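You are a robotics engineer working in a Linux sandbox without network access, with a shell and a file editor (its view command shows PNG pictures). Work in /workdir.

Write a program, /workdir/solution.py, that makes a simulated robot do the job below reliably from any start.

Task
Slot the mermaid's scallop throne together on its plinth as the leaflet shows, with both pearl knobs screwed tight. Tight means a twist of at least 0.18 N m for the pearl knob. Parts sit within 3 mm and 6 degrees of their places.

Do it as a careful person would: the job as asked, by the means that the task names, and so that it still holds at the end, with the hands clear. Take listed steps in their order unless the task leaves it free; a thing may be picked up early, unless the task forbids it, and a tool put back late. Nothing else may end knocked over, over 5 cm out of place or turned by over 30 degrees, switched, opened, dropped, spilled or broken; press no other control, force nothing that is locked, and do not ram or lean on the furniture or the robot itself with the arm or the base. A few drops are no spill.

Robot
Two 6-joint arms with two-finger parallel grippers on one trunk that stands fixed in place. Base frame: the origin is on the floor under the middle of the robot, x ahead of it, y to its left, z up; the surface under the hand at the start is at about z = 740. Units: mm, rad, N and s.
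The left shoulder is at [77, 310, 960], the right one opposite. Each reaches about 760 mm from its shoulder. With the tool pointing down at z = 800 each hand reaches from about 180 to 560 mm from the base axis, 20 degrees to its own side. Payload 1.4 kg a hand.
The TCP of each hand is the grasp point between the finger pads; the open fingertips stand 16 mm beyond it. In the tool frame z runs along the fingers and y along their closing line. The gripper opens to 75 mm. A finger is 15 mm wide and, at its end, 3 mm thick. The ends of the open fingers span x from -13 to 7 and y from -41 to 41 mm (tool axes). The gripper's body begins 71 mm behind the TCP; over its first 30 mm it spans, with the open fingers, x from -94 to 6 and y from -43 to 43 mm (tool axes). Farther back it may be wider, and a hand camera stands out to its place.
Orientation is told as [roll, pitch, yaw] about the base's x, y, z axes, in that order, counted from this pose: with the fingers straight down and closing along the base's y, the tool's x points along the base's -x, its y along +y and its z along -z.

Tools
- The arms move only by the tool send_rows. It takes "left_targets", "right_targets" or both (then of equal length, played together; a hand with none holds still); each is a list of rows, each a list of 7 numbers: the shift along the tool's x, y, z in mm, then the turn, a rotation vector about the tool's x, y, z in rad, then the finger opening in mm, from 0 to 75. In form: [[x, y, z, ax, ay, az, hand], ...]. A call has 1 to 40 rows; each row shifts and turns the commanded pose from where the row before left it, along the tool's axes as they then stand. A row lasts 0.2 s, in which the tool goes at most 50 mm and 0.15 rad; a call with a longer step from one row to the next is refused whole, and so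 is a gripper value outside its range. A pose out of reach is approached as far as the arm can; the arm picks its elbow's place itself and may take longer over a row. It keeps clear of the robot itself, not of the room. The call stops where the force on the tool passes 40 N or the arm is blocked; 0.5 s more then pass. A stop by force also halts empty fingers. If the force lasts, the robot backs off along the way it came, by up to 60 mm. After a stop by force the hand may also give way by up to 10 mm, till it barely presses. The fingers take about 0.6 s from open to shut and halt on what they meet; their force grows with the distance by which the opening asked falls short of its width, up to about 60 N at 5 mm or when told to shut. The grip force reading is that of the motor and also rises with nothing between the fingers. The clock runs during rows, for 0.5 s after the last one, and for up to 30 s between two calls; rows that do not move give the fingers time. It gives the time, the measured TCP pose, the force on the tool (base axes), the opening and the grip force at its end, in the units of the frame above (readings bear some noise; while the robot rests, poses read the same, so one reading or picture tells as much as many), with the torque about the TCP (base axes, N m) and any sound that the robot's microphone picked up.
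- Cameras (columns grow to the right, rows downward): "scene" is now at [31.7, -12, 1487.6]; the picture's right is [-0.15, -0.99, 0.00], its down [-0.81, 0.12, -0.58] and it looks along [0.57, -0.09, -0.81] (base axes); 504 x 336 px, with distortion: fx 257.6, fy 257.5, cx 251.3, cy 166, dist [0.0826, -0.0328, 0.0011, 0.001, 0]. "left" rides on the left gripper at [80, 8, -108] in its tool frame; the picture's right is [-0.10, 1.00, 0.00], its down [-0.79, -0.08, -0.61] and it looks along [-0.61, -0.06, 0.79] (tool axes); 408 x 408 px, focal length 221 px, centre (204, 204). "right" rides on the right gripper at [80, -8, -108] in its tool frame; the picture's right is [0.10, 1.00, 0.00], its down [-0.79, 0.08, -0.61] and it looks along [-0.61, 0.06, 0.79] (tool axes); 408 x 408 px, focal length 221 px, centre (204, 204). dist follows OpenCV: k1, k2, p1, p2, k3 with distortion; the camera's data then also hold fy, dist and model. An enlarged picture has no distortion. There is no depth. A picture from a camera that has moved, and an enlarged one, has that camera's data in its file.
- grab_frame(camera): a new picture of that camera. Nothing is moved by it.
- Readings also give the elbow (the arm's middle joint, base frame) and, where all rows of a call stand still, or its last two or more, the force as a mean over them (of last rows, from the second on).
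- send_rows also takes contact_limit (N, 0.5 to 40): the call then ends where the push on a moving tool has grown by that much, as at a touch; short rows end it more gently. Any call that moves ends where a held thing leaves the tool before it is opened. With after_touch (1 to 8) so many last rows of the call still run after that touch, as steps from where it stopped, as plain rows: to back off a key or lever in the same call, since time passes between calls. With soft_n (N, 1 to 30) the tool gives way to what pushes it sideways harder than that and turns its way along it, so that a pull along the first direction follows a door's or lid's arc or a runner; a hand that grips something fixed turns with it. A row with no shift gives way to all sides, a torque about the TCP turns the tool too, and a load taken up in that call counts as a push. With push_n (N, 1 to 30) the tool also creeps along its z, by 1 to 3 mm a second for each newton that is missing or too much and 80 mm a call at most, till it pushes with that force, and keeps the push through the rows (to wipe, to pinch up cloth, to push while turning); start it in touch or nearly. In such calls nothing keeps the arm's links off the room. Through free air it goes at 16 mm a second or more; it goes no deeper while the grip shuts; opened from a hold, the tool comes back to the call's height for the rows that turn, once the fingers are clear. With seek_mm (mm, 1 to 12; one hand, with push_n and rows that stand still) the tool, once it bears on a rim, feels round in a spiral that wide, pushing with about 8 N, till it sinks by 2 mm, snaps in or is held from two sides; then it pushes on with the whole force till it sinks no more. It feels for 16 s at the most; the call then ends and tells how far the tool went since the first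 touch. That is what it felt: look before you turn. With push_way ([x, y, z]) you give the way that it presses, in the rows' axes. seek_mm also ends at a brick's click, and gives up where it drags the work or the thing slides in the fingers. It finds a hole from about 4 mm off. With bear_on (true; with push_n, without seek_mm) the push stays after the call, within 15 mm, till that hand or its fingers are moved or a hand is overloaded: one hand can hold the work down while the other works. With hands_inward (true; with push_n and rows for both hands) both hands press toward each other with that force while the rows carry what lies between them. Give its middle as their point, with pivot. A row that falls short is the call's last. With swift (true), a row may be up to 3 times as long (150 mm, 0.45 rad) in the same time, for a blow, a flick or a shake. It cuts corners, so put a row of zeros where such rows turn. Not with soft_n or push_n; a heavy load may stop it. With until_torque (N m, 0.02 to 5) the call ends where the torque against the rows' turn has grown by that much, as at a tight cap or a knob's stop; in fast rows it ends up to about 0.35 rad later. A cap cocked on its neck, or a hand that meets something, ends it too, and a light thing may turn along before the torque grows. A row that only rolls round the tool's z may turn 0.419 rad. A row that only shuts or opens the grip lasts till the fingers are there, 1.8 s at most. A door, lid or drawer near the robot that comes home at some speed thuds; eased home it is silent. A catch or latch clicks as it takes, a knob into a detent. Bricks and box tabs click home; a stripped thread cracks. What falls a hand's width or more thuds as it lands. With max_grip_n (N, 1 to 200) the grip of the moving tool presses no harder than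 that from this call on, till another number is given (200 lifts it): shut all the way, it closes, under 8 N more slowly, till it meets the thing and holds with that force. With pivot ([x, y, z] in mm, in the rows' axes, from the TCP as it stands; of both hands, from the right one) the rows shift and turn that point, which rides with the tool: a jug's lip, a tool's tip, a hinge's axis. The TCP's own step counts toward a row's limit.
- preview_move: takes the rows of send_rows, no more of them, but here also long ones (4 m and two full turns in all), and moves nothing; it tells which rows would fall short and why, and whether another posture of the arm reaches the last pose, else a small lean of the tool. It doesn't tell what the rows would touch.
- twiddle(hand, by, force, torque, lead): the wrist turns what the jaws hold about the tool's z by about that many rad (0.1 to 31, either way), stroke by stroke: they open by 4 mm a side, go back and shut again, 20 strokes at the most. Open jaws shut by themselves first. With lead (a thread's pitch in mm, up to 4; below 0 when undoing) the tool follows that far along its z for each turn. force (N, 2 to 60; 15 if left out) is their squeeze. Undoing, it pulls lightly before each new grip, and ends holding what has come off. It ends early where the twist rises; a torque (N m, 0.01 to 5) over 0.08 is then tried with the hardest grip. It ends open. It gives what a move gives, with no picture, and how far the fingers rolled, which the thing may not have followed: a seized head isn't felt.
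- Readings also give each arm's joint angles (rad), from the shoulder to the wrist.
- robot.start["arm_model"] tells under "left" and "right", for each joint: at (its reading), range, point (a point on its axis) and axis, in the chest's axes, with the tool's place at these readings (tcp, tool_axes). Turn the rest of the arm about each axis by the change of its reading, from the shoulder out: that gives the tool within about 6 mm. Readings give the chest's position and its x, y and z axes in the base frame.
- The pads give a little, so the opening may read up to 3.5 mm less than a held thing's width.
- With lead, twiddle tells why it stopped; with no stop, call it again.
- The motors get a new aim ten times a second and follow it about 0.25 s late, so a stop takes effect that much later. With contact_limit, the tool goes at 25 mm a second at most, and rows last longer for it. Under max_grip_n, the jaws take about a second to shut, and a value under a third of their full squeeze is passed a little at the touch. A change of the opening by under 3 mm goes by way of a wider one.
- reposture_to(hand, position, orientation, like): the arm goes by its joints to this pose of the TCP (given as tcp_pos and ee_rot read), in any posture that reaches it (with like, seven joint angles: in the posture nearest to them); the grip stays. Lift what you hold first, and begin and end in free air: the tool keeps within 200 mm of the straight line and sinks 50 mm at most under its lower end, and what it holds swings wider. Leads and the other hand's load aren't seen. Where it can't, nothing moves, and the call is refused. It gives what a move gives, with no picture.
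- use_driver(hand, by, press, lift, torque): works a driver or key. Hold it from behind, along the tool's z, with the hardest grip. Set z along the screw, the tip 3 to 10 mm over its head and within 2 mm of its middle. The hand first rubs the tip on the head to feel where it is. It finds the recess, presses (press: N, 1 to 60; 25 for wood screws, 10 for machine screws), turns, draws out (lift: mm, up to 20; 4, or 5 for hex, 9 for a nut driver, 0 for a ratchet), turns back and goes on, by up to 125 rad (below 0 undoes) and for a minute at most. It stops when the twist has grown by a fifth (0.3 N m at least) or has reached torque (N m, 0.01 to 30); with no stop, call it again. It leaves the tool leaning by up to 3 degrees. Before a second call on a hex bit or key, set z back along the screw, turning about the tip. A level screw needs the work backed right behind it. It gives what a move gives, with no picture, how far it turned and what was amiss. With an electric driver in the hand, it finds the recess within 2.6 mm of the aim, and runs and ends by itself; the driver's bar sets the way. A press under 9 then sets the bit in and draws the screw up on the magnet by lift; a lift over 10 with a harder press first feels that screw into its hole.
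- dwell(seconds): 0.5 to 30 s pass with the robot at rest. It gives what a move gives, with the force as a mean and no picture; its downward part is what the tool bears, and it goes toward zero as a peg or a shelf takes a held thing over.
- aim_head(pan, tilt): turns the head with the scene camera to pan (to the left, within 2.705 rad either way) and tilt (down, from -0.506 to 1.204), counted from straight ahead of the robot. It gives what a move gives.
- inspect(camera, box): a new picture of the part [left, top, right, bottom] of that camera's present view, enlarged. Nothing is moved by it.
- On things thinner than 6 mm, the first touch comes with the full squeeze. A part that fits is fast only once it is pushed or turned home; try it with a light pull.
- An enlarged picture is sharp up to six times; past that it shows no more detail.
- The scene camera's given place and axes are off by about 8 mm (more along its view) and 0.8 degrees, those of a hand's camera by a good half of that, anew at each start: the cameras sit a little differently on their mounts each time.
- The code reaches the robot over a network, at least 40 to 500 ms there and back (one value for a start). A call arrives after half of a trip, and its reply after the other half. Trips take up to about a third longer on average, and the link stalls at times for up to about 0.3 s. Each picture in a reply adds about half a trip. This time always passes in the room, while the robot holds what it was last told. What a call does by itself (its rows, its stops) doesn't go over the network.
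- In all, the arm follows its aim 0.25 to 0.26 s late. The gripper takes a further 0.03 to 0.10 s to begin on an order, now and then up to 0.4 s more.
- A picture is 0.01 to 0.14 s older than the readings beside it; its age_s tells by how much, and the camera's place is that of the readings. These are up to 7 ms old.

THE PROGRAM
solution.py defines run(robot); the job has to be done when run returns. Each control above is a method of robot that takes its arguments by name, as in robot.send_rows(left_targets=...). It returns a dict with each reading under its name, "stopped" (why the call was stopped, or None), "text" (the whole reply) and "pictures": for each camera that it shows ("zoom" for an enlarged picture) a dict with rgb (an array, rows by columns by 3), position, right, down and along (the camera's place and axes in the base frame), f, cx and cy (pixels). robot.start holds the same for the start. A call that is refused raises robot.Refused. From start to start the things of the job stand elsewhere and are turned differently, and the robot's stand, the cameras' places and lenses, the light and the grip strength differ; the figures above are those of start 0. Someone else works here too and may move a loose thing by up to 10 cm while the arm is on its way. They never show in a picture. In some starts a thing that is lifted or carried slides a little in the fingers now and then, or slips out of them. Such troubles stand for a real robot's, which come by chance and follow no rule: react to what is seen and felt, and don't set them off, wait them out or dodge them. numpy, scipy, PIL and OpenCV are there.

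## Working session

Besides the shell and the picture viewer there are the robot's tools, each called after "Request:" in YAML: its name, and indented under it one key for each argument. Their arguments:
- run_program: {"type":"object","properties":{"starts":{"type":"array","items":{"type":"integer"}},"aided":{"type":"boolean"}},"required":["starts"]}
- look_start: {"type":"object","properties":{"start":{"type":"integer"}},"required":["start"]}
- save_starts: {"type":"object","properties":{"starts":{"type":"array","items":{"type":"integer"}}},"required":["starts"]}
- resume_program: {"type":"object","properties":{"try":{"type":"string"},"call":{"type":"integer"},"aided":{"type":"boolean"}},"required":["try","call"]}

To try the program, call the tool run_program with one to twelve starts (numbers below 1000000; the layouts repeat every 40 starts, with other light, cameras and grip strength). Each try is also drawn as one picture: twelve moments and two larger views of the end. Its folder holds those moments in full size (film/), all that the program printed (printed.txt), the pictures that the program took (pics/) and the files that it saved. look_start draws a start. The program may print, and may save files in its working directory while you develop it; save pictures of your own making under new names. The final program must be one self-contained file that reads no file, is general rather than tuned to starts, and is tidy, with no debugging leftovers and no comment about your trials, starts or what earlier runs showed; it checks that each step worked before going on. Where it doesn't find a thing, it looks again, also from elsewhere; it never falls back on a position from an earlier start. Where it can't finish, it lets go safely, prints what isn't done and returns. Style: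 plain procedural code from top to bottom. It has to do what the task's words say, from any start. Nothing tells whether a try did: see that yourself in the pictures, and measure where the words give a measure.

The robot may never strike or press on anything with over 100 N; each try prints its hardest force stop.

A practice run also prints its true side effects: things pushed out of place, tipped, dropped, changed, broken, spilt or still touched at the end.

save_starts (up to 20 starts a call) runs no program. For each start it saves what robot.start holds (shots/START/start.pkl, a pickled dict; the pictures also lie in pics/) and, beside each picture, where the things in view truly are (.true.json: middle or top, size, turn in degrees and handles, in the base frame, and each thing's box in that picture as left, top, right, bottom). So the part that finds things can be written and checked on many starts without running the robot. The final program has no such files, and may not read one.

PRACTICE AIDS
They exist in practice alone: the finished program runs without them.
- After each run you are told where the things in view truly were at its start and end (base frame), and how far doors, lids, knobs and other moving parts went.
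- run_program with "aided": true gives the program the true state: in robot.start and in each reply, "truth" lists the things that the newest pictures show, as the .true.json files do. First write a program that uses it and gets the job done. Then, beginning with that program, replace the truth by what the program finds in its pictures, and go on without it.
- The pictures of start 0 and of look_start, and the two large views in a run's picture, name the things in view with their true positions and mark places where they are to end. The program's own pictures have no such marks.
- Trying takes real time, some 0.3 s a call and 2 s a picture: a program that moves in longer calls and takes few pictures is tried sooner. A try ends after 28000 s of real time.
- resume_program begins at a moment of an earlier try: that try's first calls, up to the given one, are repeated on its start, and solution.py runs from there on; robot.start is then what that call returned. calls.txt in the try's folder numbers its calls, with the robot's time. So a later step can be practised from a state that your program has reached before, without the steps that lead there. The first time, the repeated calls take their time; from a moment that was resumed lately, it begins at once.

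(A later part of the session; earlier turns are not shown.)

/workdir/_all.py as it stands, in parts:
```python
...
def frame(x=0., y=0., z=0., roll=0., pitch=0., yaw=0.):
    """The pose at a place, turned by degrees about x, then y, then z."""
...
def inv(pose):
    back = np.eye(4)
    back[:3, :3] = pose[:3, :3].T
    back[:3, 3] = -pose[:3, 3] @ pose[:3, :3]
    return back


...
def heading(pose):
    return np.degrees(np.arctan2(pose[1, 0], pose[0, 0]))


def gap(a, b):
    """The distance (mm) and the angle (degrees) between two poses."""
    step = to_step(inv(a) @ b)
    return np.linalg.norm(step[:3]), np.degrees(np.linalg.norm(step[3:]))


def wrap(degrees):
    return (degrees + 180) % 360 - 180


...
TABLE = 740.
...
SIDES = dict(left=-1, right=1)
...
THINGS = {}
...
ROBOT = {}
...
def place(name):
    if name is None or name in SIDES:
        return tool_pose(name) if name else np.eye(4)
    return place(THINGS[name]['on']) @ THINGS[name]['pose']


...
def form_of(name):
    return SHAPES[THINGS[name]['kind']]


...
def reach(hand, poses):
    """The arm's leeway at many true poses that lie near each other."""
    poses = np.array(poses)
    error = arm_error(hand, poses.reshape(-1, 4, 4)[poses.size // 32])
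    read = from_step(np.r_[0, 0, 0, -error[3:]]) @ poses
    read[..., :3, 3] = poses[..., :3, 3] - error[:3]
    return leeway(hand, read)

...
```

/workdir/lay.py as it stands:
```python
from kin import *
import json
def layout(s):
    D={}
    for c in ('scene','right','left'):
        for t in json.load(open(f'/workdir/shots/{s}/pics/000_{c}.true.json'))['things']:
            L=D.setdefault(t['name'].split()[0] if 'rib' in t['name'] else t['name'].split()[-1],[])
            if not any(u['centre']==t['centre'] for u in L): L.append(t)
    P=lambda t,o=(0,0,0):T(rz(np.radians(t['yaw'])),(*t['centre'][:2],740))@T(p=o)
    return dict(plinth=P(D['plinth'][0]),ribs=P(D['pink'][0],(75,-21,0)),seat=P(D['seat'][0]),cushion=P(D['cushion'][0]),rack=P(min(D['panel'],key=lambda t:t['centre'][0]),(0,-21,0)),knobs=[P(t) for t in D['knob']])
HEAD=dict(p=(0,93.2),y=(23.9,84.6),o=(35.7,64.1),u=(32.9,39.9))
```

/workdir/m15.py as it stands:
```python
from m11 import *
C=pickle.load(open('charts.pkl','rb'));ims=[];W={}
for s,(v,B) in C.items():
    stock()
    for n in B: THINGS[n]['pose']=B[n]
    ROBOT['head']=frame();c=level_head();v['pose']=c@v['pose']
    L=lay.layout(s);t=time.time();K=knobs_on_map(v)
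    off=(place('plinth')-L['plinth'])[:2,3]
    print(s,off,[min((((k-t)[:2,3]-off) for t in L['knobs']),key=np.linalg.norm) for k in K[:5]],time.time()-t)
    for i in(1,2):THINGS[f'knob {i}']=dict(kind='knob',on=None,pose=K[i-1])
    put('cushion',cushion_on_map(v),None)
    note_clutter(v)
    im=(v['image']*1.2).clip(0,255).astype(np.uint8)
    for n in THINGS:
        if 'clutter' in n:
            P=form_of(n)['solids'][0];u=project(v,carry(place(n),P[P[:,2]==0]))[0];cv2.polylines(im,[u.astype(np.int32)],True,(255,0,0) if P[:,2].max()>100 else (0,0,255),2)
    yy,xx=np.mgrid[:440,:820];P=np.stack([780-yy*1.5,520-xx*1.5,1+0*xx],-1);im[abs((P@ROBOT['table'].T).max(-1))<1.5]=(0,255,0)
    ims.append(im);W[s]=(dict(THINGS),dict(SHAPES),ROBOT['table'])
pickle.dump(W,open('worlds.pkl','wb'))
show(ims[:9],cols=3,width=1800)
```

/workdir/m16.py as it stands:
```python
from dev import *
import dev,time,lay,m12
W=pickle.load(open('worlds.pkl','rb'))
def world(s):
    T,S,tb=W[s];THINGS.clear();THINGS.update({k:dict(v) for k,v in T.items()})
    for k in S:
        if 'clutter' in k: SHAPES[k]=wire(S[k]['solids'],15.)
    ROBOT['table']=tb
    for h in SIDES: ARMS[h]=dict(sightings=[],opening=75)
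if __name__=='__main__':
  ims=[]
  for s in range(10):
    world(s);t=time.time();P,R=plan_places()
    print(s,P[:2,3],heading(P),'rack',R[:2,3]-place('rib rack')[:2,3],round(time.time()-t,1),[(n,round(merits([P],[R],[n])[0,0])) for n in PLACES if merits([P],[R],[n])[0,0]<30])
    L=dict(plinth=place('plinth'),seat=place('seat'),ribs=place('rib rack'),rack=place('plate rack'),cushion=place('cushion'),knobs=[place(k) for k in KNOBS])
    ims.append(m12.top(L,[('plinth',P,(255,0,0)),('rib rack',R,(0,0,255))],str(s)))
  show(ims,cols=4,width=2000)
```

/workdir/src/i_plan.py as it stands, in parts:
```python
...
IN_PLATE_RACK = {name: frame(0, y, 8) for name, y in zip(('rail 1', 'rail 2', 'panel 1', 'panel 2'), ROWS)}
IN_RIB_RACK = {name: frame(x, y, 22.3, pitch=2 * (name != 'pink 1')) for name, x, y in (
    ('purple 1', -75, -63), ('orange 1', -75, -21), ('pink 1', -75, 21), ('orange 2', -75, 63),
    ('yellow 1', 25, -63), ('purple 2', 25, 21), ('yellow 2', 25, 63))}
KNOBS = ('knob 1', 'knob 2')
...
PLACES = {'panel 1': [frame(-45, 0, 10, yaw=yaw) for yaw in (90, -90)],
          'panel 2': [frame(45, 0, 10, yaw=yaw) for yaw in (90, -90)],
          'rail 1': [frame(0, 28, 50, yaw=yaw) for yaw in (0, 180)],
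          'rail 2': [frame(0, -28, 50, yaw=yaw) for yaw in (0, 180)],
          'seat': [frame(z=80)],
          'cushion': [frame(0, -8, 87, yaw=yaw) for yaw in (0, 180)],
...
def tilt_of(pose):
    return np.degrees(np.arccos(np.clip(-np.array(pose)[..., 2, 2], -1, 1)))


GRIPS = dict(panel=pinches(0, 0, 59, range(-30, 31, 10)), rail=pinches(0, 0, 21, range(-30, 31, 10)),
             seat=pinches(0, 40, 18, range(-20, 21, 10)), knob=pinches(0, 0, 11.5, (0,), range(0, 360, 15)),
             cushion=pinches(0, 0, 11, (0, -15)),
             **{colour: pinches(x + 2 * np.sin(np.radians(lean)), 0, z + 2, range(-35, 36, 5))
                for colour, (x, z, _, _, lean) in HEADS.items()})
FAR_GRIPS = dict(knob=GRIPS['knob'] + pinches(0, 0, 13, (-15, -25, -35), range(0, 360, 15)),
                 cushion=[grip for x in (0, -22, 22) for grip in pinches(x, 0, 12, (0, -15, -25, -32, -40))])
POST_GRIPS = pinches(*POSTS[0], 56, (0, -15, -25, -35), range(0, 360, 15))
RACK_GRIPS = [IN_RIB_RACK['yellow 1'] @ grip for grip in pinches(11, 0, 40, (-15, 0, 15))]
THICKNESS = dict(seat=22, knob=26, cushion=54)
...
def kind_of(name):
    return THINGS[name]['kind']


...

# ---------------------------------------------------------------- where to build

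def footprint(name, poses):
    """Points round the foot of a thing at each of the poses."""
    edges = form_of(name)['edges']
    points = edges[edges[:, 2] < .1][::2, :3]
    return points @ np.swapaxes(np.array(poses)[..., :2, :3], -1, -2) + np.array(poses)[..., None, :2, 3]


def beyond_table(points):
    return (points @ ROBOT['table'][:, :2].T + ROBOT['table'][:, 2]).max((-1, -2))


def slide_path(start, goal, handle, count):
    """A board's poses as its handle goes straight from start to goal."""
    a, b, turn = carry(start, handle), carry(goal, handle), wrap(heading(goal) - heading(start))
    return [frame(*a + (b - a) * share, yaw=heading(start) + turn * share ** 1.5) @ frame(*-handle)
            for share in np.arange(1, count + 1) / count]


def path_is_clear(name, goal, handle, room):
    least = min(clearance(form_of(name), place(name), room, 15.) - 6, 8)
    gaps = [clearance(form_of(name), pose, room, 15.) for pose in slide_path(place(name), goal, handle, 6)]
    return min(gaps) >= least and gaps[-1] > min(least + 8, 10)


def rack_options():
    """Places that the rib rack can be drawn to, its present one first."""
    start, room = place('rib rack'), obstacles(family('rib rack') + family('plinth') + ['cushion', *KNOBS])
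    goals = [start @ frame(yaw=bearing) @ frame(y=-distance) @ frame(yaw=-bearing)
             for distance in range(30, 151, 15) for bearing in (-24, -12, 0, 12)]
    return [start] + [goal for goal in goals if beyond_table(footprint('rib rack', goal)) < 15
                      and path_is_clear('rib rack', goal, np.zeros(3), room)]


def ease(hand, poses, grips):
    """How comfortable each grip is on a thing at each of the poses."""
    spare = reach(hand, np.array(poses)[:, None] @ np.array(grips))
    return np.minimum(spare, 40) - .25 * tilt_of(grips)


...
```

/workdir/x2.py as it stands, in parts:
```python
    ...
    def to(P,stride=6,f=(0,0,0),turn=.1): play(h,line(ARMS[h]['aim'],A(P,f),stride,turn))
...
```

```bash
cd /workdir; python3 m16.py; cat m12.py; python3 -c "
import lay,numpy as np
np.set_printoptions(precision=0,suppress=True,linewidth=200)
h=lambda P:np.r_[P[:2,3],np.degrees(np.arctan2(P[1,0],P[0,0]))]
for s in range(20):
    try:
        L=lay.layout(s);print(s,*[f'{k} {h(v)}' for k,v in L.items() if k!='knobs'],[k[:2,3] for k in L['knobs']])
    except Exception as e: print(s,e)
"
```

```text
   top [398.   2.] -70.0 -4.573701119500222 [2, 6, 9, 15, 23, 14, 7]
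0 [398.   2.] -70.0 rack [-63.09  40.56] 0.9 [('purple 1', 10), ('orange 1', 15), ('orange 2', 28), ('yellow 1', 29), ('yellow 2', 14)]
   top [374.   2.] -70.0 6.239553411304541 [5, 20, 38, 40, 40, 25, 9]
1 [374.   2.] -70.0 rack [-56.13  21.21] 1.1 [('seat', 27), ('purple 1', 21), ('orange 1', 25), ('yellow 2', 22)]
   top [422. -82.] -100.0 -38.92392016613583 [11, 27, 40, 40, 40, 40, 40]
2 [422. -82.] -100.0 rack [-111.68   43.89] 0.5 [('seat', -7), ('purple 1', -22), ('purple 2', 15), ('orange 1', -19), ('orange 2', 4), ('yellow 1', -12), ('yellow 2', -24), ('pink 1', -2)]
   top [302. -10.] -59.99999999999999 20.119294356095317 [20, 30, 37, 40, 40, 31, 30]
3 [302. -10.] -59.99999999999999 rack [0. 0.] 1.5 [('purple 1', 27), ('yellow 2', 28)]
   top [398.   2.] -59.99999999999999 -0.28651753168284344 [3, 16, 26, 40, 24, 7, 9]
4 [398.   2.] -59.99999999999999 rack [-75.74  48.61] 1.0 [('seat', 27), ('purple 1', 15), ('orange 1', 20), ('yellow 2', 22)]
   top [398.   2.] -80.0 -8.652783087062097 [4, 21, 28, 4, -12, -7, -7]
5 [458. -22.] -100.0 rack [-76.   48.2] 1.0 [('seat', -18), ('cushion', 22), ('knob 1', 13), ('purple 1', -13), ('purple 2', 16), ('orange 1', -15), ('orange 2', 8), ('yellow 1', -14), ('yellow 2', -16), ('pink 1', -16)]
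   top [350. -34.] -50.0 11.285379715194107 [12, 21, 40, 40, 39, 18, 24]
6 [350. -34.] -50.0 rack [-83.56  33.44] 1.3 [('yellow 2', 29)]
   top [374. -22.] -50.0 9.020512374275487 [13, 21, 27, 25, 28, 31, 40]
7 [374. -22.] -50.0 rack [-59.91  -3.23] 1.2 [('purple 1', 24), ('orange 1', 29), ('yellow 2', 25)]
   top [338. -94.] -100.0 -42.149261948699 [6, 26, 31, 24, 15, 9, 1]
8 [ 386. -130.] -100.0 rack [-28.52  34.8 ] 1.0 [('seat', 8), ('purple 1', -34), ('purple 2', 10), ('orange 1', -32), ('orange 2', -8), ('yellow 1', -25), ('yellow 2', -25), ('pink 1', -16)]
   top [362. -22.] -80.0 2.3983236121631233 [30, 31, 33, 34, 40, 40, 40]
9 [362. -22.] -80.0 rack [-41.97  16.24] 1.1 [('panel 2', 14), ('seat', 14), ('purple 1', 15), ('orange 1', 19), ('orange 2', 25), ('yellow 2', 14)]
from dev import *
import lay
def top(L,extra=(),txt=''):
    im=np.full((300,560,3),235,np.uint8);k=.5
    P=lambda p:np.c_[(450-p[:,1])*k,(730-p[:,0])*k].round().astype(np.int32)
    for y in(300,-300): cv2.circle(im,tuple(P(np.array([[60,y]]))[0].tolist()),int(500*k),(200,200,255),1)
    for n,M,c in [('plinth',L['plinth'],(200,160,0)),('seat',L['seat'],(90,90,90)),('rib rack',L['ribs'],(150,80,20)),('plate rack',L['rack'],(0,120,120)),('cushion',L['cushion'],(200,0,40))]+[('knob',K,(0,0,0)) for K in L['knobs']]+list(extra):
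        for s in SHAPES[n]['solids']: cv2.polylines(im,[cv2.convexHull(P(carry(M,s)))],True,c,1)
    cv2.putText(im,txt,(3,290),0,.6,(0,0,0),1)
    return im
if __name__=='__main__':
    ims=[]
    for s in range(20):
        L=lay.layout(s);ims.append(top(L,txt=str(s)))
        f=lambda M:'(%d,%d,%d)'%(*M[:2,3],heading(M))
        print(s,*[n+f(L[n]) for n in('plinth','seat','ribs','rack','cushion')],[K[:2,3].astype(int).tolist() for K in L['knobs']])
    show(ims,cols=4,width=2000)
0 plinth [ 508. -123. -102.] ribs [548. 184. -99.] seat [ 426. -270.  -26.] cushion [592.  18.  -7.] rack [ 421. -434. -110.] [array([422.,  21.]), array([ 319., -160.])]
1 plinth [ 476. -107. -104.] ribs [513. 219. -99.] seat [ 436. -265.   -9.] cushion [556.  55. -13.] rack [ 424. -404.  -89.] [array([328.,  -7.]), array([400.,  29.])]
2 plinth [ 522. -169.  -95.] ribs [583. 148. -99.] seat [ 506. -336.   -9.] cushion [626. -17.  -9.] rack [ 451. -475. -110.] [array([411.,  75.]), array([428., -35.])]
3 plinth [395. -82. -99.] ribs [ 446.  215. -105.] seat [ 368. -256.   -5.] cushion [486.  53.  -7.] rack [ 374. -403.  -91.] [array([ 221., -136.]), array([576., 116.])]
4 plinth [ 507. -135.  -85.] ribs [548. 184. -99.] seat [ 471. -300.   -9.] cushion [592.  18.  -7.] rack [ 434. -443.  -88.] [array([423.,  18.]), array([459.,  50.])]
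5 plinth [ 504. -140. -107.] ribs [548. 184. -99.] seat [ 471. -300.   -9.] cushion [592.  18.  -7.] rack [ 409. -440. -116.] [array([437.,  20.]), array([356.,  -2.])]
6 plinth [ 431. -124. -114.] ribs [477. 184. -99.] seat [ 400. -300.   -9.] cushion [521.  18.  -7.] rack [ 357. -445. -103.] [array([327.,  84.]), array([280., -42.])]
7 plinth [ 455.  -92. -107.] ribs [513. 219. -99.] seat [ 435. -265.   -9.] cushion [557.  53.  -7.] rack [ 372. -411. -108.] [array([343.,   6.]), array([372., 130.])]
8 plinth [ 469. -224.  -84.] ribs [ 511.   77. -117.] seat [ 432. -393.   -8.] cushion [557. -88.  -7.] rack [ 394. -531.  -98.] [array([ 360., -115.]), array([ 310., -324.])]
9 plinth [474. -89. -99.] ribs [513. 219. -99.] seat [ 419. -267.  -13.] cushion [519.  64. -43.] rack [ 495. -423. -110.] [array([ 311., -175.]), array([312.,  43.])]
10 plinth [396. -95. -89.] ribs [442. 219. -99.] seat [ 358. -261.    1.] cushion [486.  53.  -7.] rack [ 431. -414. -109.] [array([251.,   0.]), array([305.,  75.])]
11 plinth [474. -89. -99.] ribs [513. 219. -99.] seat [ 435. -265.   -9.] cushion [571.  54.   2.] rack [ 431. -414. -101.] [array([ 318., -166.]), array([347.,  50.])]
12 plinth [ 467.  -82. -102.] ribs [513. 219. -99.] seat [ 411. -229.  -11.] cushion [565.  60. -30.] rack [ 480. -403.  -99.] [array([314.,  43.]), array([304., -31.])]
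13 plinth [ 460.  -87. -103.] ribs [513. 219. -99.] seat [ 429. -249.  -23.] cushion [327.  24.  68.] rack [ 499. -436.  -91.] [array([411.,  79.]), array([339., 148.])]
14 plinth [ 512. -143. -101.] ribs [548. 184. -99.] seat [ 471. -300.   -9.] cushion [621.  22. -19.] rack [ 409. -446. -108.] [array([426.,  72.]), array([362., -27.])]
15 plinth [ 480. -132. -101.] ribs [ 553.  179. -103.] seat [ 474. -294.   -4.] cushion [592.  18.  -7.] rack [ 456. -446. -105.] [array([381., -18.]), array([447.,  46.])]
16 plinth [ 388.  -87. -101.] ribs [442. 219. -99.] seat [ 333. -238.  -18.] cushion [448.  70. -38.] rack [ 313. -389.  -95.] [array([298., 122.]), array([276.,  41.])]
17 plinth [367. -53. -99.] ribs [407. 254. -99.] seat [ 279. -213.   -3.] cushion [451.  89.  -7.] rack [ 372. -384. -114.] [array([236.,  56.]), array([ 193., -111.])]
18 plinth [ 432. -196.  -95.] ribs [477. 113. -99.] seat [ 369. -348.   -6.] cushion [521. -53.  -7.] rack [ 425. -522. -106.] [array([307., -34.]), array([ 262., -262.])]
19 plinth [ 502. -134. -113.] ribs [548. 184. -99.] seat [ 464. -299.  -24.] cushion [592.  18.  -7.] rack [ 472. -449.  -97.] [array([386.,  17.]), array([380.,  93.])]
```

View /workdir/v/a.png

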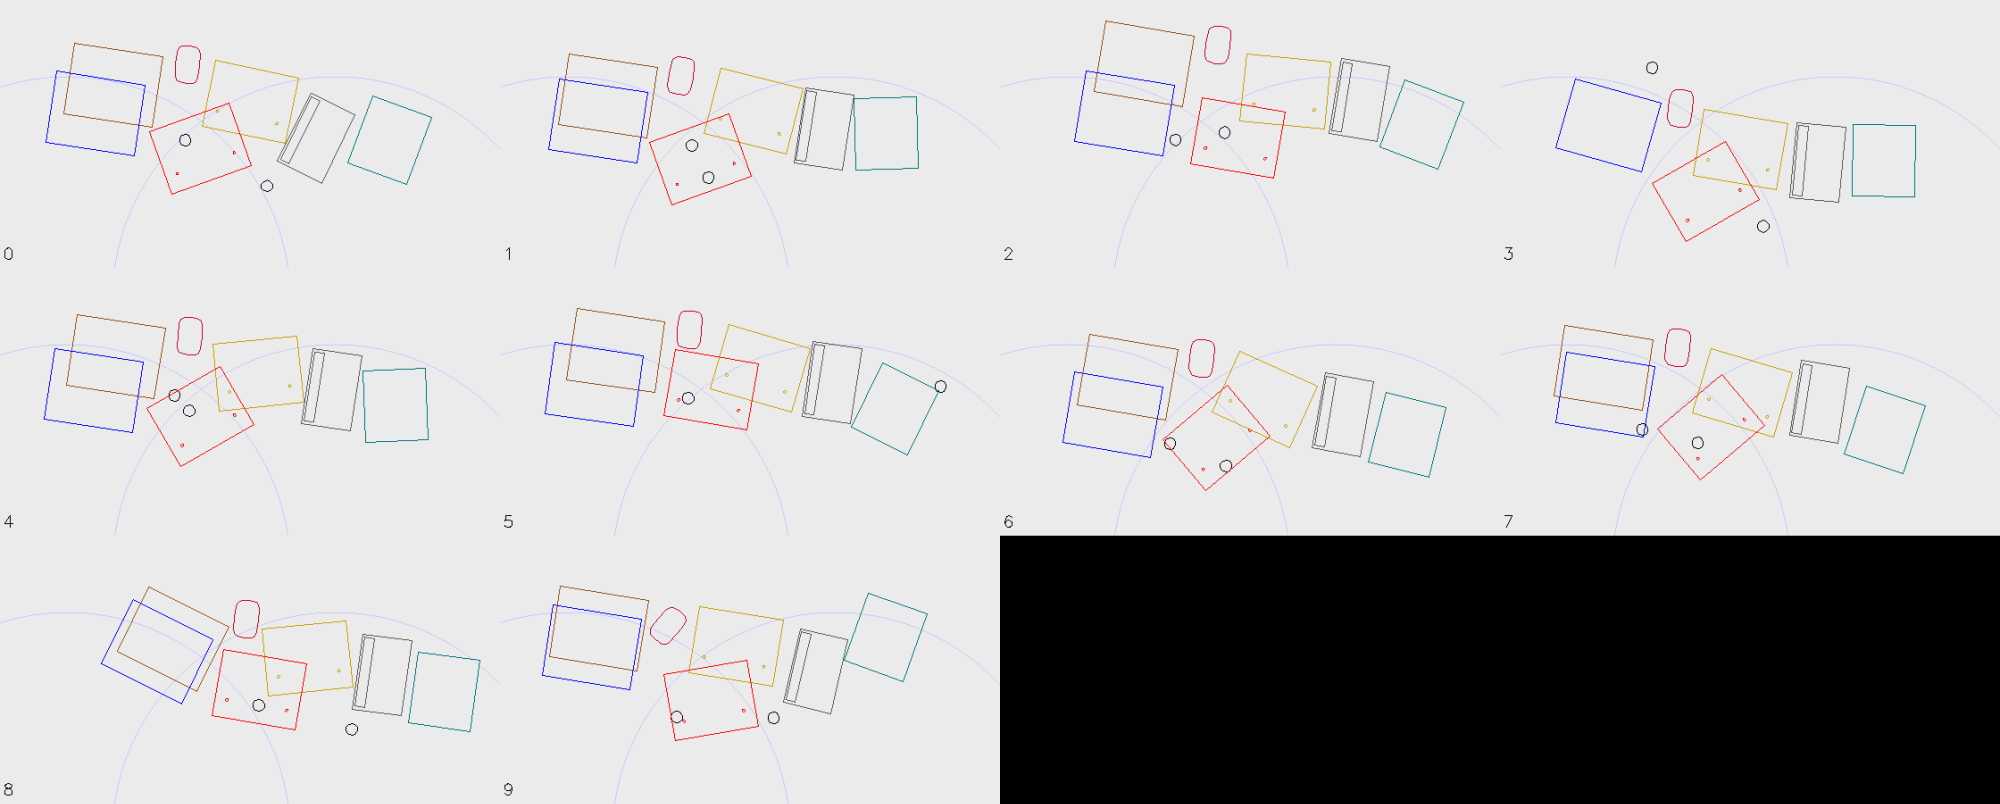

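```bash
cd /workdir; python3 - <<'E'
s=open('src/i_plan.py').read()
a=s.index("# ---------------------------------------------------------------- where to build")
s=s[:a]+'''# ---------------------------------------------------------------- where to build

def ground_plan(name):
    """The corners and the sides of a thing as seen from above."""
    hull = ConvexHull(np.vstack(form_of(name)['solids'])[:, :2])
    return np.c_[hull.points[hull.vertices], np.zeros(len(hull.vertices)), np.ones(len(hull.vertices))].T, hull.equations


def apart(name, poses, other_name, other_pose):
    """The gap on the table between a thing at each of the poses and another thing."""
    (corners, sides), (other_corners, other_sides) = ground_plan(name), ground_plan(other_name)
    poses = inv(other_pose) @ np.array(poses)
    return np.maximum((other_sides @ (poses @ corners)[..., (0, 1, 3), :]).min(-1).max(-1),
                      (sides @ (np.linalg.inv(poses) @ other_corners)[..., (0, 1, 3), :]).min(-1).max(-1))


def beyond_table(name, poses):
    return (ROBOT['table'] @ (np.array(poses) @ ground_plan(name)[0])[..., (0, 1, 3), :]).max((-1, -2))


def on_table(*skip):
    return [name for name, thing in THINGS.items() if thing['on'] is None and name not in skip]


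def slide_path(start, goal, count=6):
    """A board's poses as it goes straight from start to goal and turns more and more."""
    turn = wrap(heading(goal) - heading(start))
    return [frame(*start[:3, 3] + (goal - start)[:3, 3] * share, yaw=heading(start) + turn * share ** 1.5)
            for share in np.arange(1, count + 1) / count]


def cramp(name, paths, others):
    """By how many mm a board's paths come too near to other things, given with their poses."""
    worst = np.zeros(len(paths))
    for other_name, pose in others:
        wanted = np.minimum(apart(name, place(name), other_name, pose) + (-3, 0, 3, 6, 9, 12), 18)
        worst = np.maximum(worst, (wanted - apart(name, paths, other_name, pose)).max(-1))
    return worst


def ease(hand, poses, grips):
    """How comfortable each grip is on a thing at each of the poses."""
    spare = reach(hand, np.array(poses)[:, None] @ np.array(grips))
    return (np.minimum(spare, 40) - .25 * tilt_of(grips)).astype(np.float32)


def merits(plinths, racks, names):
    """For each pair of places of the plinth and the rib rack, the comfort of the hardest step."""
    worst = np.full((len(plinths), len(racks)), 40.)
    for name in names:
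        grips = [grip for grip in GRIPS[kind_of(name)] if tilt_of(grip) < 31]
        hands = ['left'] if name in IN_RIB_RACK else ['right'] if name in IN_PLATE_RACK or name == 'seat' else SIDES
        by_hand = []
        for hand in hands:
            there = np.max([ease(hand, frame(z=30) @ plinths @ goal, grips) for goal in PLACES[name][:2]], 0)
            if name in IN_RIB_RACK:
                here = ease(hand, frame(z=20) @ racks @ IN_RIB_RACK[name], grips)
            else:
                here = ease(hand, [frame(z=20) @ place(name)], grips) + (99 if len(hands) > 1 else 10)
            by_hand.append(np.minimum(there[:, None], here[None]).max(2))
        worst = np.minimum(worst, np.max(by_hand, 0))
    return worst


def choices(name, goals, fixed):
    """Those of a board's goals that lie on the table and have a way to them, their paths and their costs."""
    start = place(name)
    goals = np.array([start] + goals)
    goals = goals[beyond_table(name, goals) < max(30, beyond_table(name, start) + 1)]
    paths = np.array([slide_path(start, goal) for goal in goals])
    costs = 2 * cramp(name, paths, [(other_name, place(other_name)) for other_name in fixed])
    costs[0] = -4
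    costs += .15 * beyond_table(name, goals).clip(0) + np.array([gap(start, goal) for goal in goals]) @ (.03, .1)
    return goals[costs < 30], paths[costs < 30], costs[costs < 30]


def plan_places():
    """Where to draw the rib rack and then the plinth, so that the arms reach all that they have to."""
    x, y, yaw = *place('rib rack')[:2, 3], heading(place('rib rack'))
    fixed = on_table('rib rack', 'plinth', 'cushion', *KNOBS)
    racks, _, rack_costs = choices('rib rack', [frame(x - near, y + left, TABLE, yaw=yaw + turn) for near in range(15, 151, 15)
                                                for left in range(-15, 91, 15) for turn in range(0, 49, 12)], fixed + ['plinth'])
    plinths, paths, costs = choices('plinth', [frame(x, y, TABLE, yaw=yaw) for x in range(290, 480, 12)
                                               for y in range(-110, 70, 12) for yaw in range(-100, -39, 10)], fixed)
    score = merits(plinths, racks, PLACES) - costs[:, None] - rack_costs
    best = -np.inf, None, None
    for k in np.argsort(-score.max(0)):
        better = np.nonzero(score[:, k] > best[0])[0]
        if len(better):
            total = score[better, k] - 2 * cramp('plinth', paths[better], [('rib rack', racks[k])])
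            best = max(best, (total.max(), plinths[better[total.argmax()]], racks[k]), key=lambda plan: plan[0])
    return best
'''
open('src/i_plan.py','w').write(s)
s=open('m16.py').read()
s=s.replace("P,R=plan_places()","sc,P,R=plan_places()").replace("print(s,P[:2,3]","print(s,round(sc),P[:2,3]").replace("place('rib rack')[:2,3],round","place('rib rack')[:2,3],round(heading(R)-heading(place('rib rack'))),round").replace("merits([P],[R],","merits(P[None],R[None],")
s=s.replace("[('plinth',P,(255,0,0)),('rib rack',R,(0,0,255))]","[('plinth',P,(255,0,0)),('rib rack',R,(0,0,255))]+[(n,place(n),(0,160,0)) for n in THINGS if 'clutter' in n]")
s=s.replace("if __name__=='__main__':\n","if __name__=='__main__':\n  import sys\n  if len(sys.argv)>1:\n    for c in('purple','orange','yellow'): PLACES[c+' 1'],PLACES[c+' 2']=PLACES[c+' 2'],PLACES[c+' 1']\n")
open('m16.py','w').write(s)
E
python3 m15.py >/dev/null; python3 m16.py swap; echo; python3 m16.py
```

```text
0 6 [386.  10.] -70.0 rack [-90.  45.] 0 1.7 [('seat', 30), ('purple 2', 24), ('orange 2', 22)]
1 13 [374. -14.] -40.0 rack [-90.  15.] 0 1.6 [('yellow 1', 29)]
2 -23 [434. -50.] -100.0 rack [-90.  30.] 0 1.0 [('seat', -13), ('cushion', 29), ('purple 2', -15), ('orange 1', 23), ('orange 2', -15), ('yellow 1', 7), ('yellow 2', -6), ('pink 1', 2)]
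3 25 [314. -26.] -59.99999999999999 rack [-30. -15.] 0 2.0 []
4 10 [386. -14.] -40.0 rack [-90.  30.] 0 1.4 [('seat', 30), ('purple 2', 26), ('orange 2', 28), ('yellow 1', 30)]
5 -1 [398.  10.] -70.0 rack [-90.  60.] 0 1.4 [('seat', 28), ('purple 2', 15), ('orange 2', 18), ('yellow 2', 28)]
6 16 [362. -26.] -50.0 rack [-45.  45.] 0 2.2 [('purple 2', 29), ('orange 2', 29), ('yellow 1', 29)]
7 16 [362.  -2.] -40.0 rack [-75.  15.] 0 2.0 []
8 -20 [362. -86.] -40.0 rack [-30.  45.] 12 2.9 [('purple 2', -3), ('orange 2', 3), ('yellow 1', 16), ('yellow 2', -4), ('pink 1', 19)]
9 6 [398.  10.] -70.0 rack [-60.  15.] 0 2.0 [('panel 2', 14), ('seat', 28), ('purple 2', 15), ('orange 2', 14), ('yellow 2', 24)]

0 2 [398.  -2.] -40.0 rack [-75.  30.] 0 1.6 [('seat', 19), ('purple 1', 22), ('orange 1', 26), ('yellow 2', 19)]
1 11 [374. -26.] -40.0 rack [-90.   0.] 0 1.6 [('purple 1', 27)]
2 -29 [422. -50.] -100.0 rack [-135.   60.] 0 0.8 [('seat', -15), ('purple 1', -16), ('purple 2', 25), ('orange 1', -12), ('orange 2', 20), ('yellow 1', -6), ('yellow 2', -11), ('pink 1', 5)]
3 23 [326.  10.] -50.0 rack [-30.  45.] 12 2.2 []
4 8 [386. -14.] -40.0 rack [-90.  30.] 0 1.5 [('seat', 30), ('purple 1', 24), ('orange 1', 28), ('yellow 2', 28)]
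5 -2 [398.  10.] -70.0 rack [-90.  60.] 0 1.3 [('seat', 28), ('purple 1', 14), ('orange 1', 19), ('yellow 2', 23)]
6 15 [350. -38.] -50.0 rack [-60.  30.] 0 1.8 [('purple 1', 30), ('yellow 2', 30)]
7 15 [362. -26.] -40.0 rack [-90. -15.] 0 1.5 []
8 -28 [314. -98.] -100.0 rack [-45.  30.] 0 2.5 [('seat', -10), ('purple 1', -15), ('orange 1', -13), ('orange 2', 6), ('yellow 1', -2), ('yellow 2', -14), ('pink 1', 18)]
9 6 [398.  10.] -70.0 rack [-45.  15.] 0 1.6 [('panel 2', 14), ('seat', 28), ('purple 1', 15), ('orange 1', 19), ('orange 2', 28), ('yellow 2', 16)]
```

View /workdir/v/a.png

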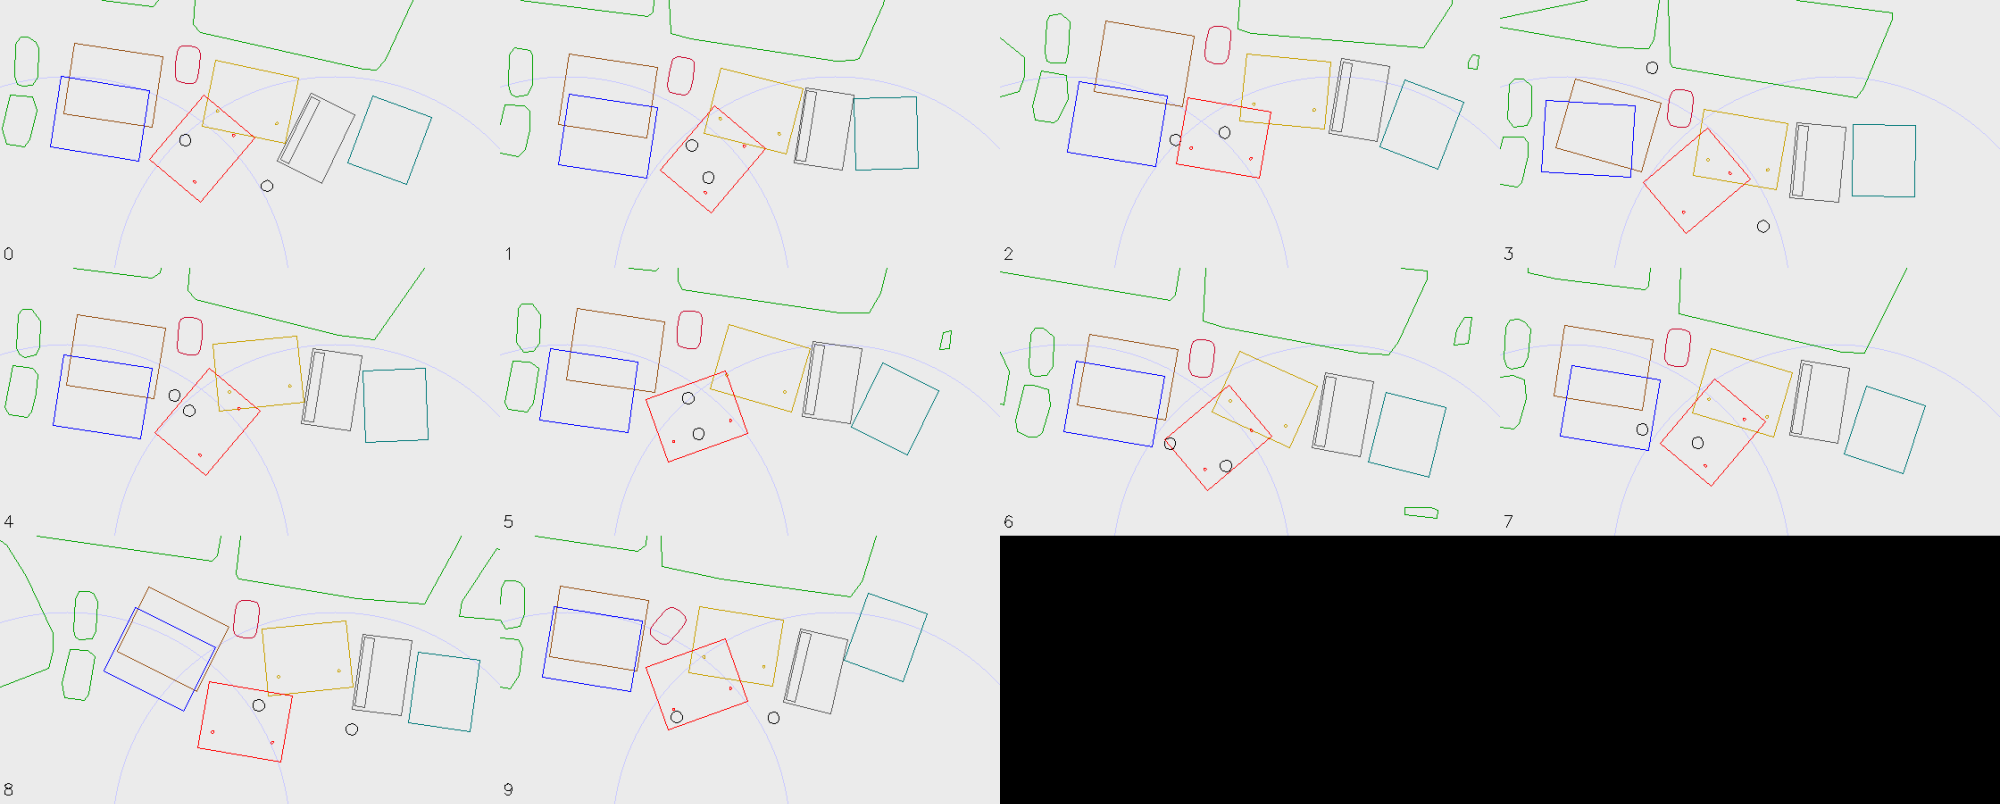

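```bash
cd /workdir; python3 - <<'E'
s=open('src/i_plan.py').read()
s=s.replace("""    ('purple 1', -75, -63), ('orange 1', -75, -21), ('pink 1', -75, 21), ('orange 2', -75, 63),
    ('yellow 1', 25, -63), ('purple 2', 25, 21), ('yellow 2', 25, 63))}""","""    ('purple 2', -75, -63), ('orange 2', -75, -21), ('pink 1', -75, 21), ('orange 1', -75, 63),
    ('yellow 2', 25, -63), ('purple 1', 25, 21), ('yellow 1', 25, 63))}""")
s=s.replace("RACK_GRIPS = [IN_RIB_RACK['yellow 1']","RACK_GRIPS = [IN_RIB_RACK['yellow 2']")
a=s.index("def merits");b=s.index("def choices")
s=s[:a]+'''def merits(plinths, racks, names):
    """For each pair of places of the plinth and the rib rack, the comfort of the hardest step."""
    worst = np.full((len(plinths), len(racks)), 40, np.float32)
    for name in names:
        grips, best = [grip for grip in GRIPS[kind_of(name)] if tilt_of(grip) < 31], np.full_like(worst, -999)
        for hand in SIDES:
            there = np.max([ease(hand, frame(z=30) @ plinths @ goal, grips) for goal in PLACES[name][:2]], 0)
            if name in IN_RIB_RACK:
                here = ease(hand, frame(z=20) @ racks @ IN_RIB_RACK[name], grips)
            else:
                here = ease(hand, [frame(z=20) @ place(name)], grips) + (999 if kind_of(name) in FAR_GRIPS else 10)
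            for k in range(len(grips)):
                np.maximum(best, np.minimum(there[:, k, None], here[:, k]), out=best)
        worst = np.minimum(worst, best)
    return worst


'''+s[b:]
a=s.index("    racks, _, rack_costs");b=s.index("    score = merits")
s=s[:a]+'''    racks, _, rack_costs = choices('rib rack', [frame(x - near, y + left, TABLE, yaw=yaw + turn) for near in range(15, 196, 15)
                                                for left in range(-150, 76, 15) for turn in range(-24, 37, 12)], fixed + ['plinth'])
    plinths, paths, costs = choices('plinth', [frame(x, y, TABLE, yaw=yaw) for x in range(290, 510, 12)
                                               for y in range(-240, 40, 12) for yaw in range(-120, -39, 10)], fixed)
'''+s[b:]
open('src/i_plan.py','w').write(s)
s=open('m16.py').read()
s=s.replace("    ROBOT['table']=tb","    for n,p in IN_RIB_RACK.items(): THINGS[n]['pose']=p\n    ROBOT['table']=tb")
open('m16.py','w').write(s)
E
python3 m16.py
```

```text
0 5 [386.  12.] -70.0 rack [-105.   60.] 0 5.2 [('seat', 29), ('purple 1', 25), ('orange 1', 22)]
1 14 [374. -12.] -50.0 rack [-90.  15.] 0 6.5 [('purple 1', 30), ('yellow 2', 29)]
2 -18 [ 422. -168.] -100.0 rack [-165.  -75.] 0 5.4 [('seat', 12), ('purple 2', 2), ('orange 1', 11), ('orange 2', -4), ('yellow 2', 4), ('pink 1', -5)]
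3 25 [326.   0.] -40.0 rack [-30.   0.] 0 7.3 []
4 11 [386. -12.] -40.0 rack [-90.  30.] 0 6.9 [('seat', 29), ('purple 1', 27), ('orange 1', 28), ('yellow 2', 30)]
5 0 [398.  12.] -70.0 rack [-90.  60.] 0 6.5 [('seat', 28), ('purple 1', 16), ('orange 1', 18), ('yellow 1', 28)]
6 16 [362. -24.] -50.0 rack [-45.  45.] 0 8.3 [('orange 1', 29), ('yellow 2', 29)]
7 16 [374.   0.] -70.0 rack [-75.  15.] 0 6.3 [('seat', 27), ('purple 1', 26), ('orange 1', 28), ('yellow 2', 26)]
8 10 [ 386. -216.] -90.0 rack [-120.  -60.] 24 9.3 [('purple 2', 20), ('orange 1', 24), ('orange 2', 20), ('yellow 1', 21), ('yellow 2', 28), ('pink 1', 19)]
9 6 [398.  12.] -70.0 rack [-60.  15.] 0 5.7 [('panel 2', 14), ('seat', 28), ('purple 1', 16), ('orange 1', 14), ('yellow 1', 24)]
```

View /workdir/v/a.png

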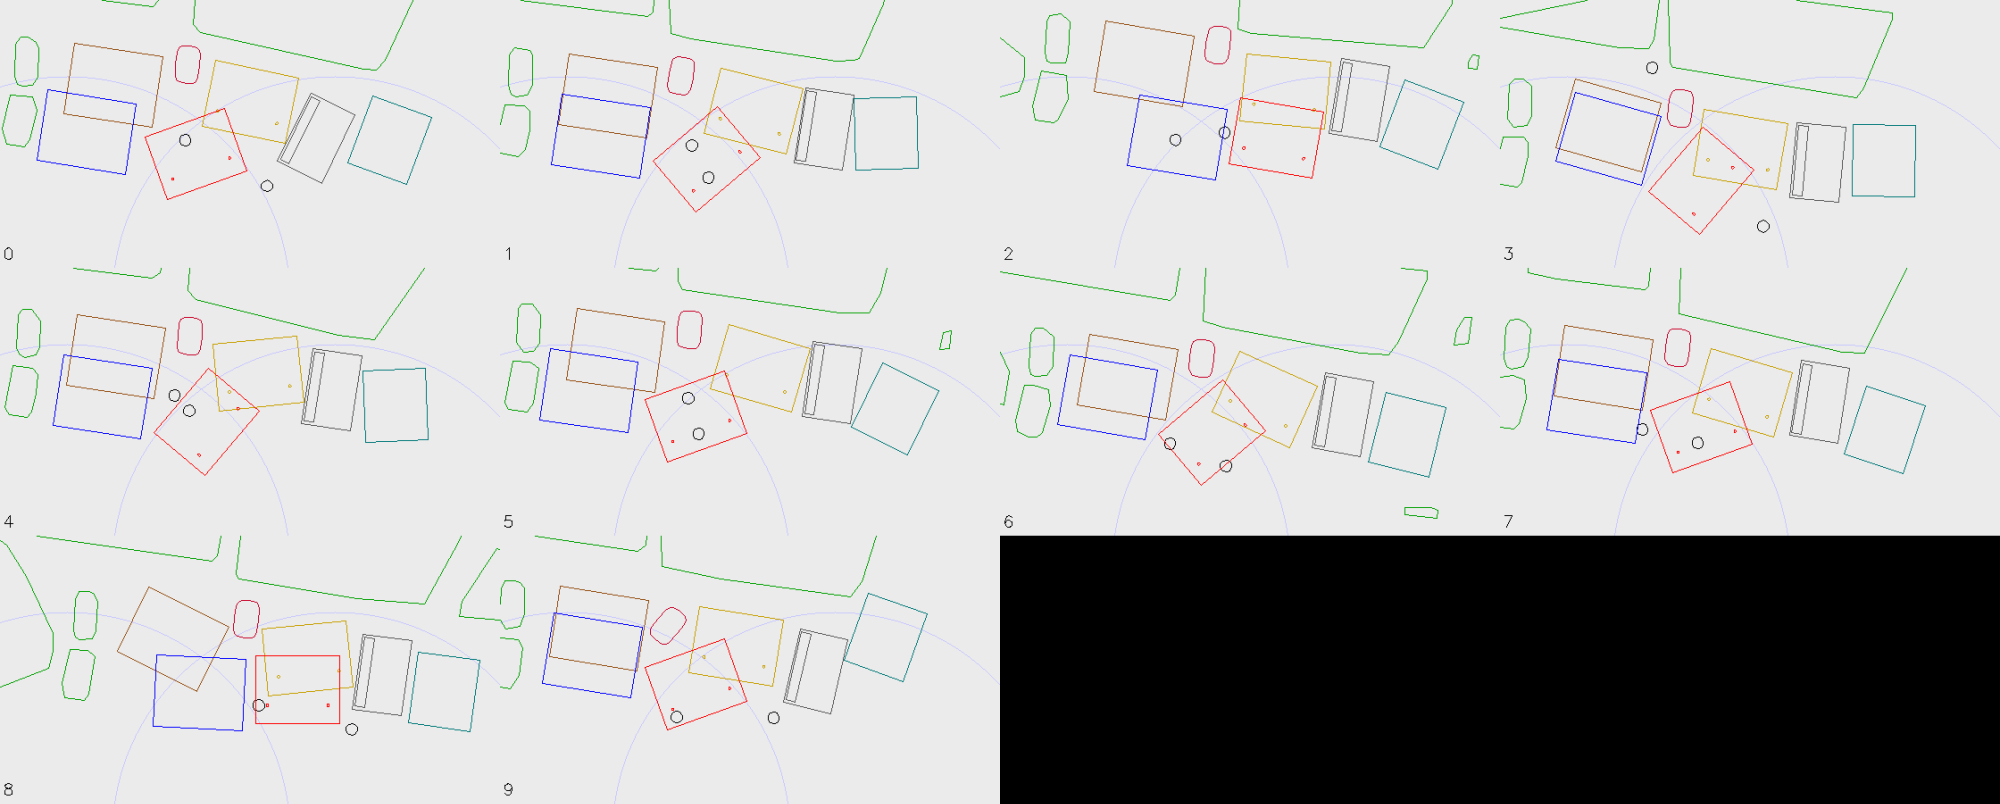

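```bash
cd /workdir; python3 m15.py >/dev/null; cat m11.py | head -30; cat runs/010_start0/solution.py | tail -45
```

```text
from dev import *
import time,lay,sys
def stock():
    THINGS.clear()
    for n in('plinth','seat','rib rack','plate rack','cushion'):THINGS[n]=dict(kind=n,on=None,pose=frame())
    for n,y in zip(('rail 1','rail 2','panel 1','panel 2'),ROWS):THINGS[n]=dict(kind=n[:-2],on='plate rack',pose=frame(0,y,8))
    for n,x,y in(('purple 1',-75,-63),('orange 1',-75,-21),('pink 1',-75,21),('orange 2',-75,63),('yellow 1',25,-63),('purple 2',25,21),('yellow 2',25,63)):
        THINGS[n]=dict(kind=n[:-2],on='rib rack',pose=frame(x,y,22.3,pitch=0 if 'pink' in n else 2))
import dev
def chart_of(s):
    L=pickle.load(open(f'/workdir/runs/012_start{s}/log.pkl','rb'));P=[list(e[3]['pictures'].values())[0] for e in L if e[0]=='pic']
    ROBOT['head']=camera_pose(P[0]);Q=[P[1],P[3],P[2]];dev.head_view=lambda pts:view_of(Q.pop(0))
    print('raw',[np.percentile(p['rgb'],(50,75,99)) for p in P[1:]])
    return table_map()
if __name__=='__main__':
  stock();ims=[]
  for s in range(10):
    v=chart_of(s);L=lay.layout(s);L['rib rack']=L['ribs'];L['plate rack']=L['rack'];items=[];t=time.time()
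    for n in BOARDS:
        X,sh,_=board_on_map(v,n);tr=L[n];THINGS[n]['pose']=X
        print(s,n,sh,(X-tr)[:3,3],round(wrap(heading(X)-heading(tr)),1),end=' | ')
        items.append((seen_edges(v,whole(n),X,[]),X))
    X=cushion_on_map(v);print('\n cushion',(X-L['cushion'])[:2,3],heading(X)-heading(L['cushion']))
    K=knobs_on_map(v);print(' knobs',[(round(float(k[0]),3),round(min(np.linalg.norm((k[1]-t)[:2,3]) for t in L['knobs']))) for k in K[:5]],time.time()-t)
    items+=[(seen_edges(v,SHAPES['knob'],k[1],[]),k[1]) for k in K[:2]]
    im=draw(v,items,1);im[bare_table(v),1]=200;ims.append(im)
  show([ims[i] for i in(0,2,3,5,7,8)],cols=2)
import sys;sys.path.append('/workdir')
from exp import *
DB=np.array([2.5,10,10,10,5,5])*1e-3
def play(h,Ms,g=None,**k):
    if g is not None:S[h+'g']=g
    rows=[];P=S[h]
    for M in Ms: rows+=rows_to(P,M,S[h+'g'],49,.14);P=M
    S['r']=S['robot'].send_rows(**{h+'_targets':rows},**k);S[h]=P
    return S['r']
def dith(h,M,A,n,rep,sg=(1,1,-1,1,1,1)):
    q=ik(h,M)[0]
    return [fk(h,q+DB*sg*A*(1-i/n)*(-1)**i) for i in range(n) for _ in range(rep)]+[M]
def rep(*names):
    r=snap('scene')
    for t in r['truth']:
        if any(n in t['name'] for n in names): print('   ',t['name'],t['centre'],t['yaw'],t['tilt'],t['foot_top_z'])
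def run(robot):
    init(robot);rng=np.random.default_rng(0)
    h='right'
    M0=down((400,-20,920),-85)
    move(h,M0)
    for name,f in dict(plain=lambda M:[M],a=lambda M:dith(h,M,1.5,8,1),b=lambda M:dith(h,M,3,12,1),c=lambda M:dith(h,M,1.5,8,2),d=lambda M:dith(h,M,1.5,8,1,(1,1,1,1,1,1)),e=lambda M:dith(h,M,1.2,16,1)).items():
        E=[];Q=[]
        for i in range(8):
            M=T(p=rng.normal(0,3,3))@M0
            play(h,f(M));E.append(err(h));Q.append((ik(h,pose(S['r'],h))[0]-ik(h,M)[0])*1000)
        print(name,'mean',np.mean(E,0),'std',np.std(E,0),'q',np.mean(Q,0),np.std(Q,0))
    print('descent')
    for d in(0,1):
      M=M0.copy()
      for i in range(14):
        M=T(p=(0,0,-1.5))@M;play(h,dith(h,M,1.0,4,1) if d else [M]);print(err(h),S['r']['right_wrist_force'])
    move(h,down((260,-400,1000)))
    h='left'
    P=T(rz(np.radians(-102)),(508,-123,740))
    M=down((P@(-68,-35,62,1))[:3],-39,-25)
    move(h,T(p=(0,0,90))@M,g=45);move(h,M,step=15);snap(h);move(h,M,g=0);snap(h)
    for k in range(1,8):
        move(h,T(p=np.array((-24,20,0))*k)@M,step=5);rep('plinth','knob','seat')
    M=pose(S['r'],h);move(h,M);move(h,M,g=45);move(h,T(p=(0,0,90))@M)
    rep('plinth')
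    save()
```

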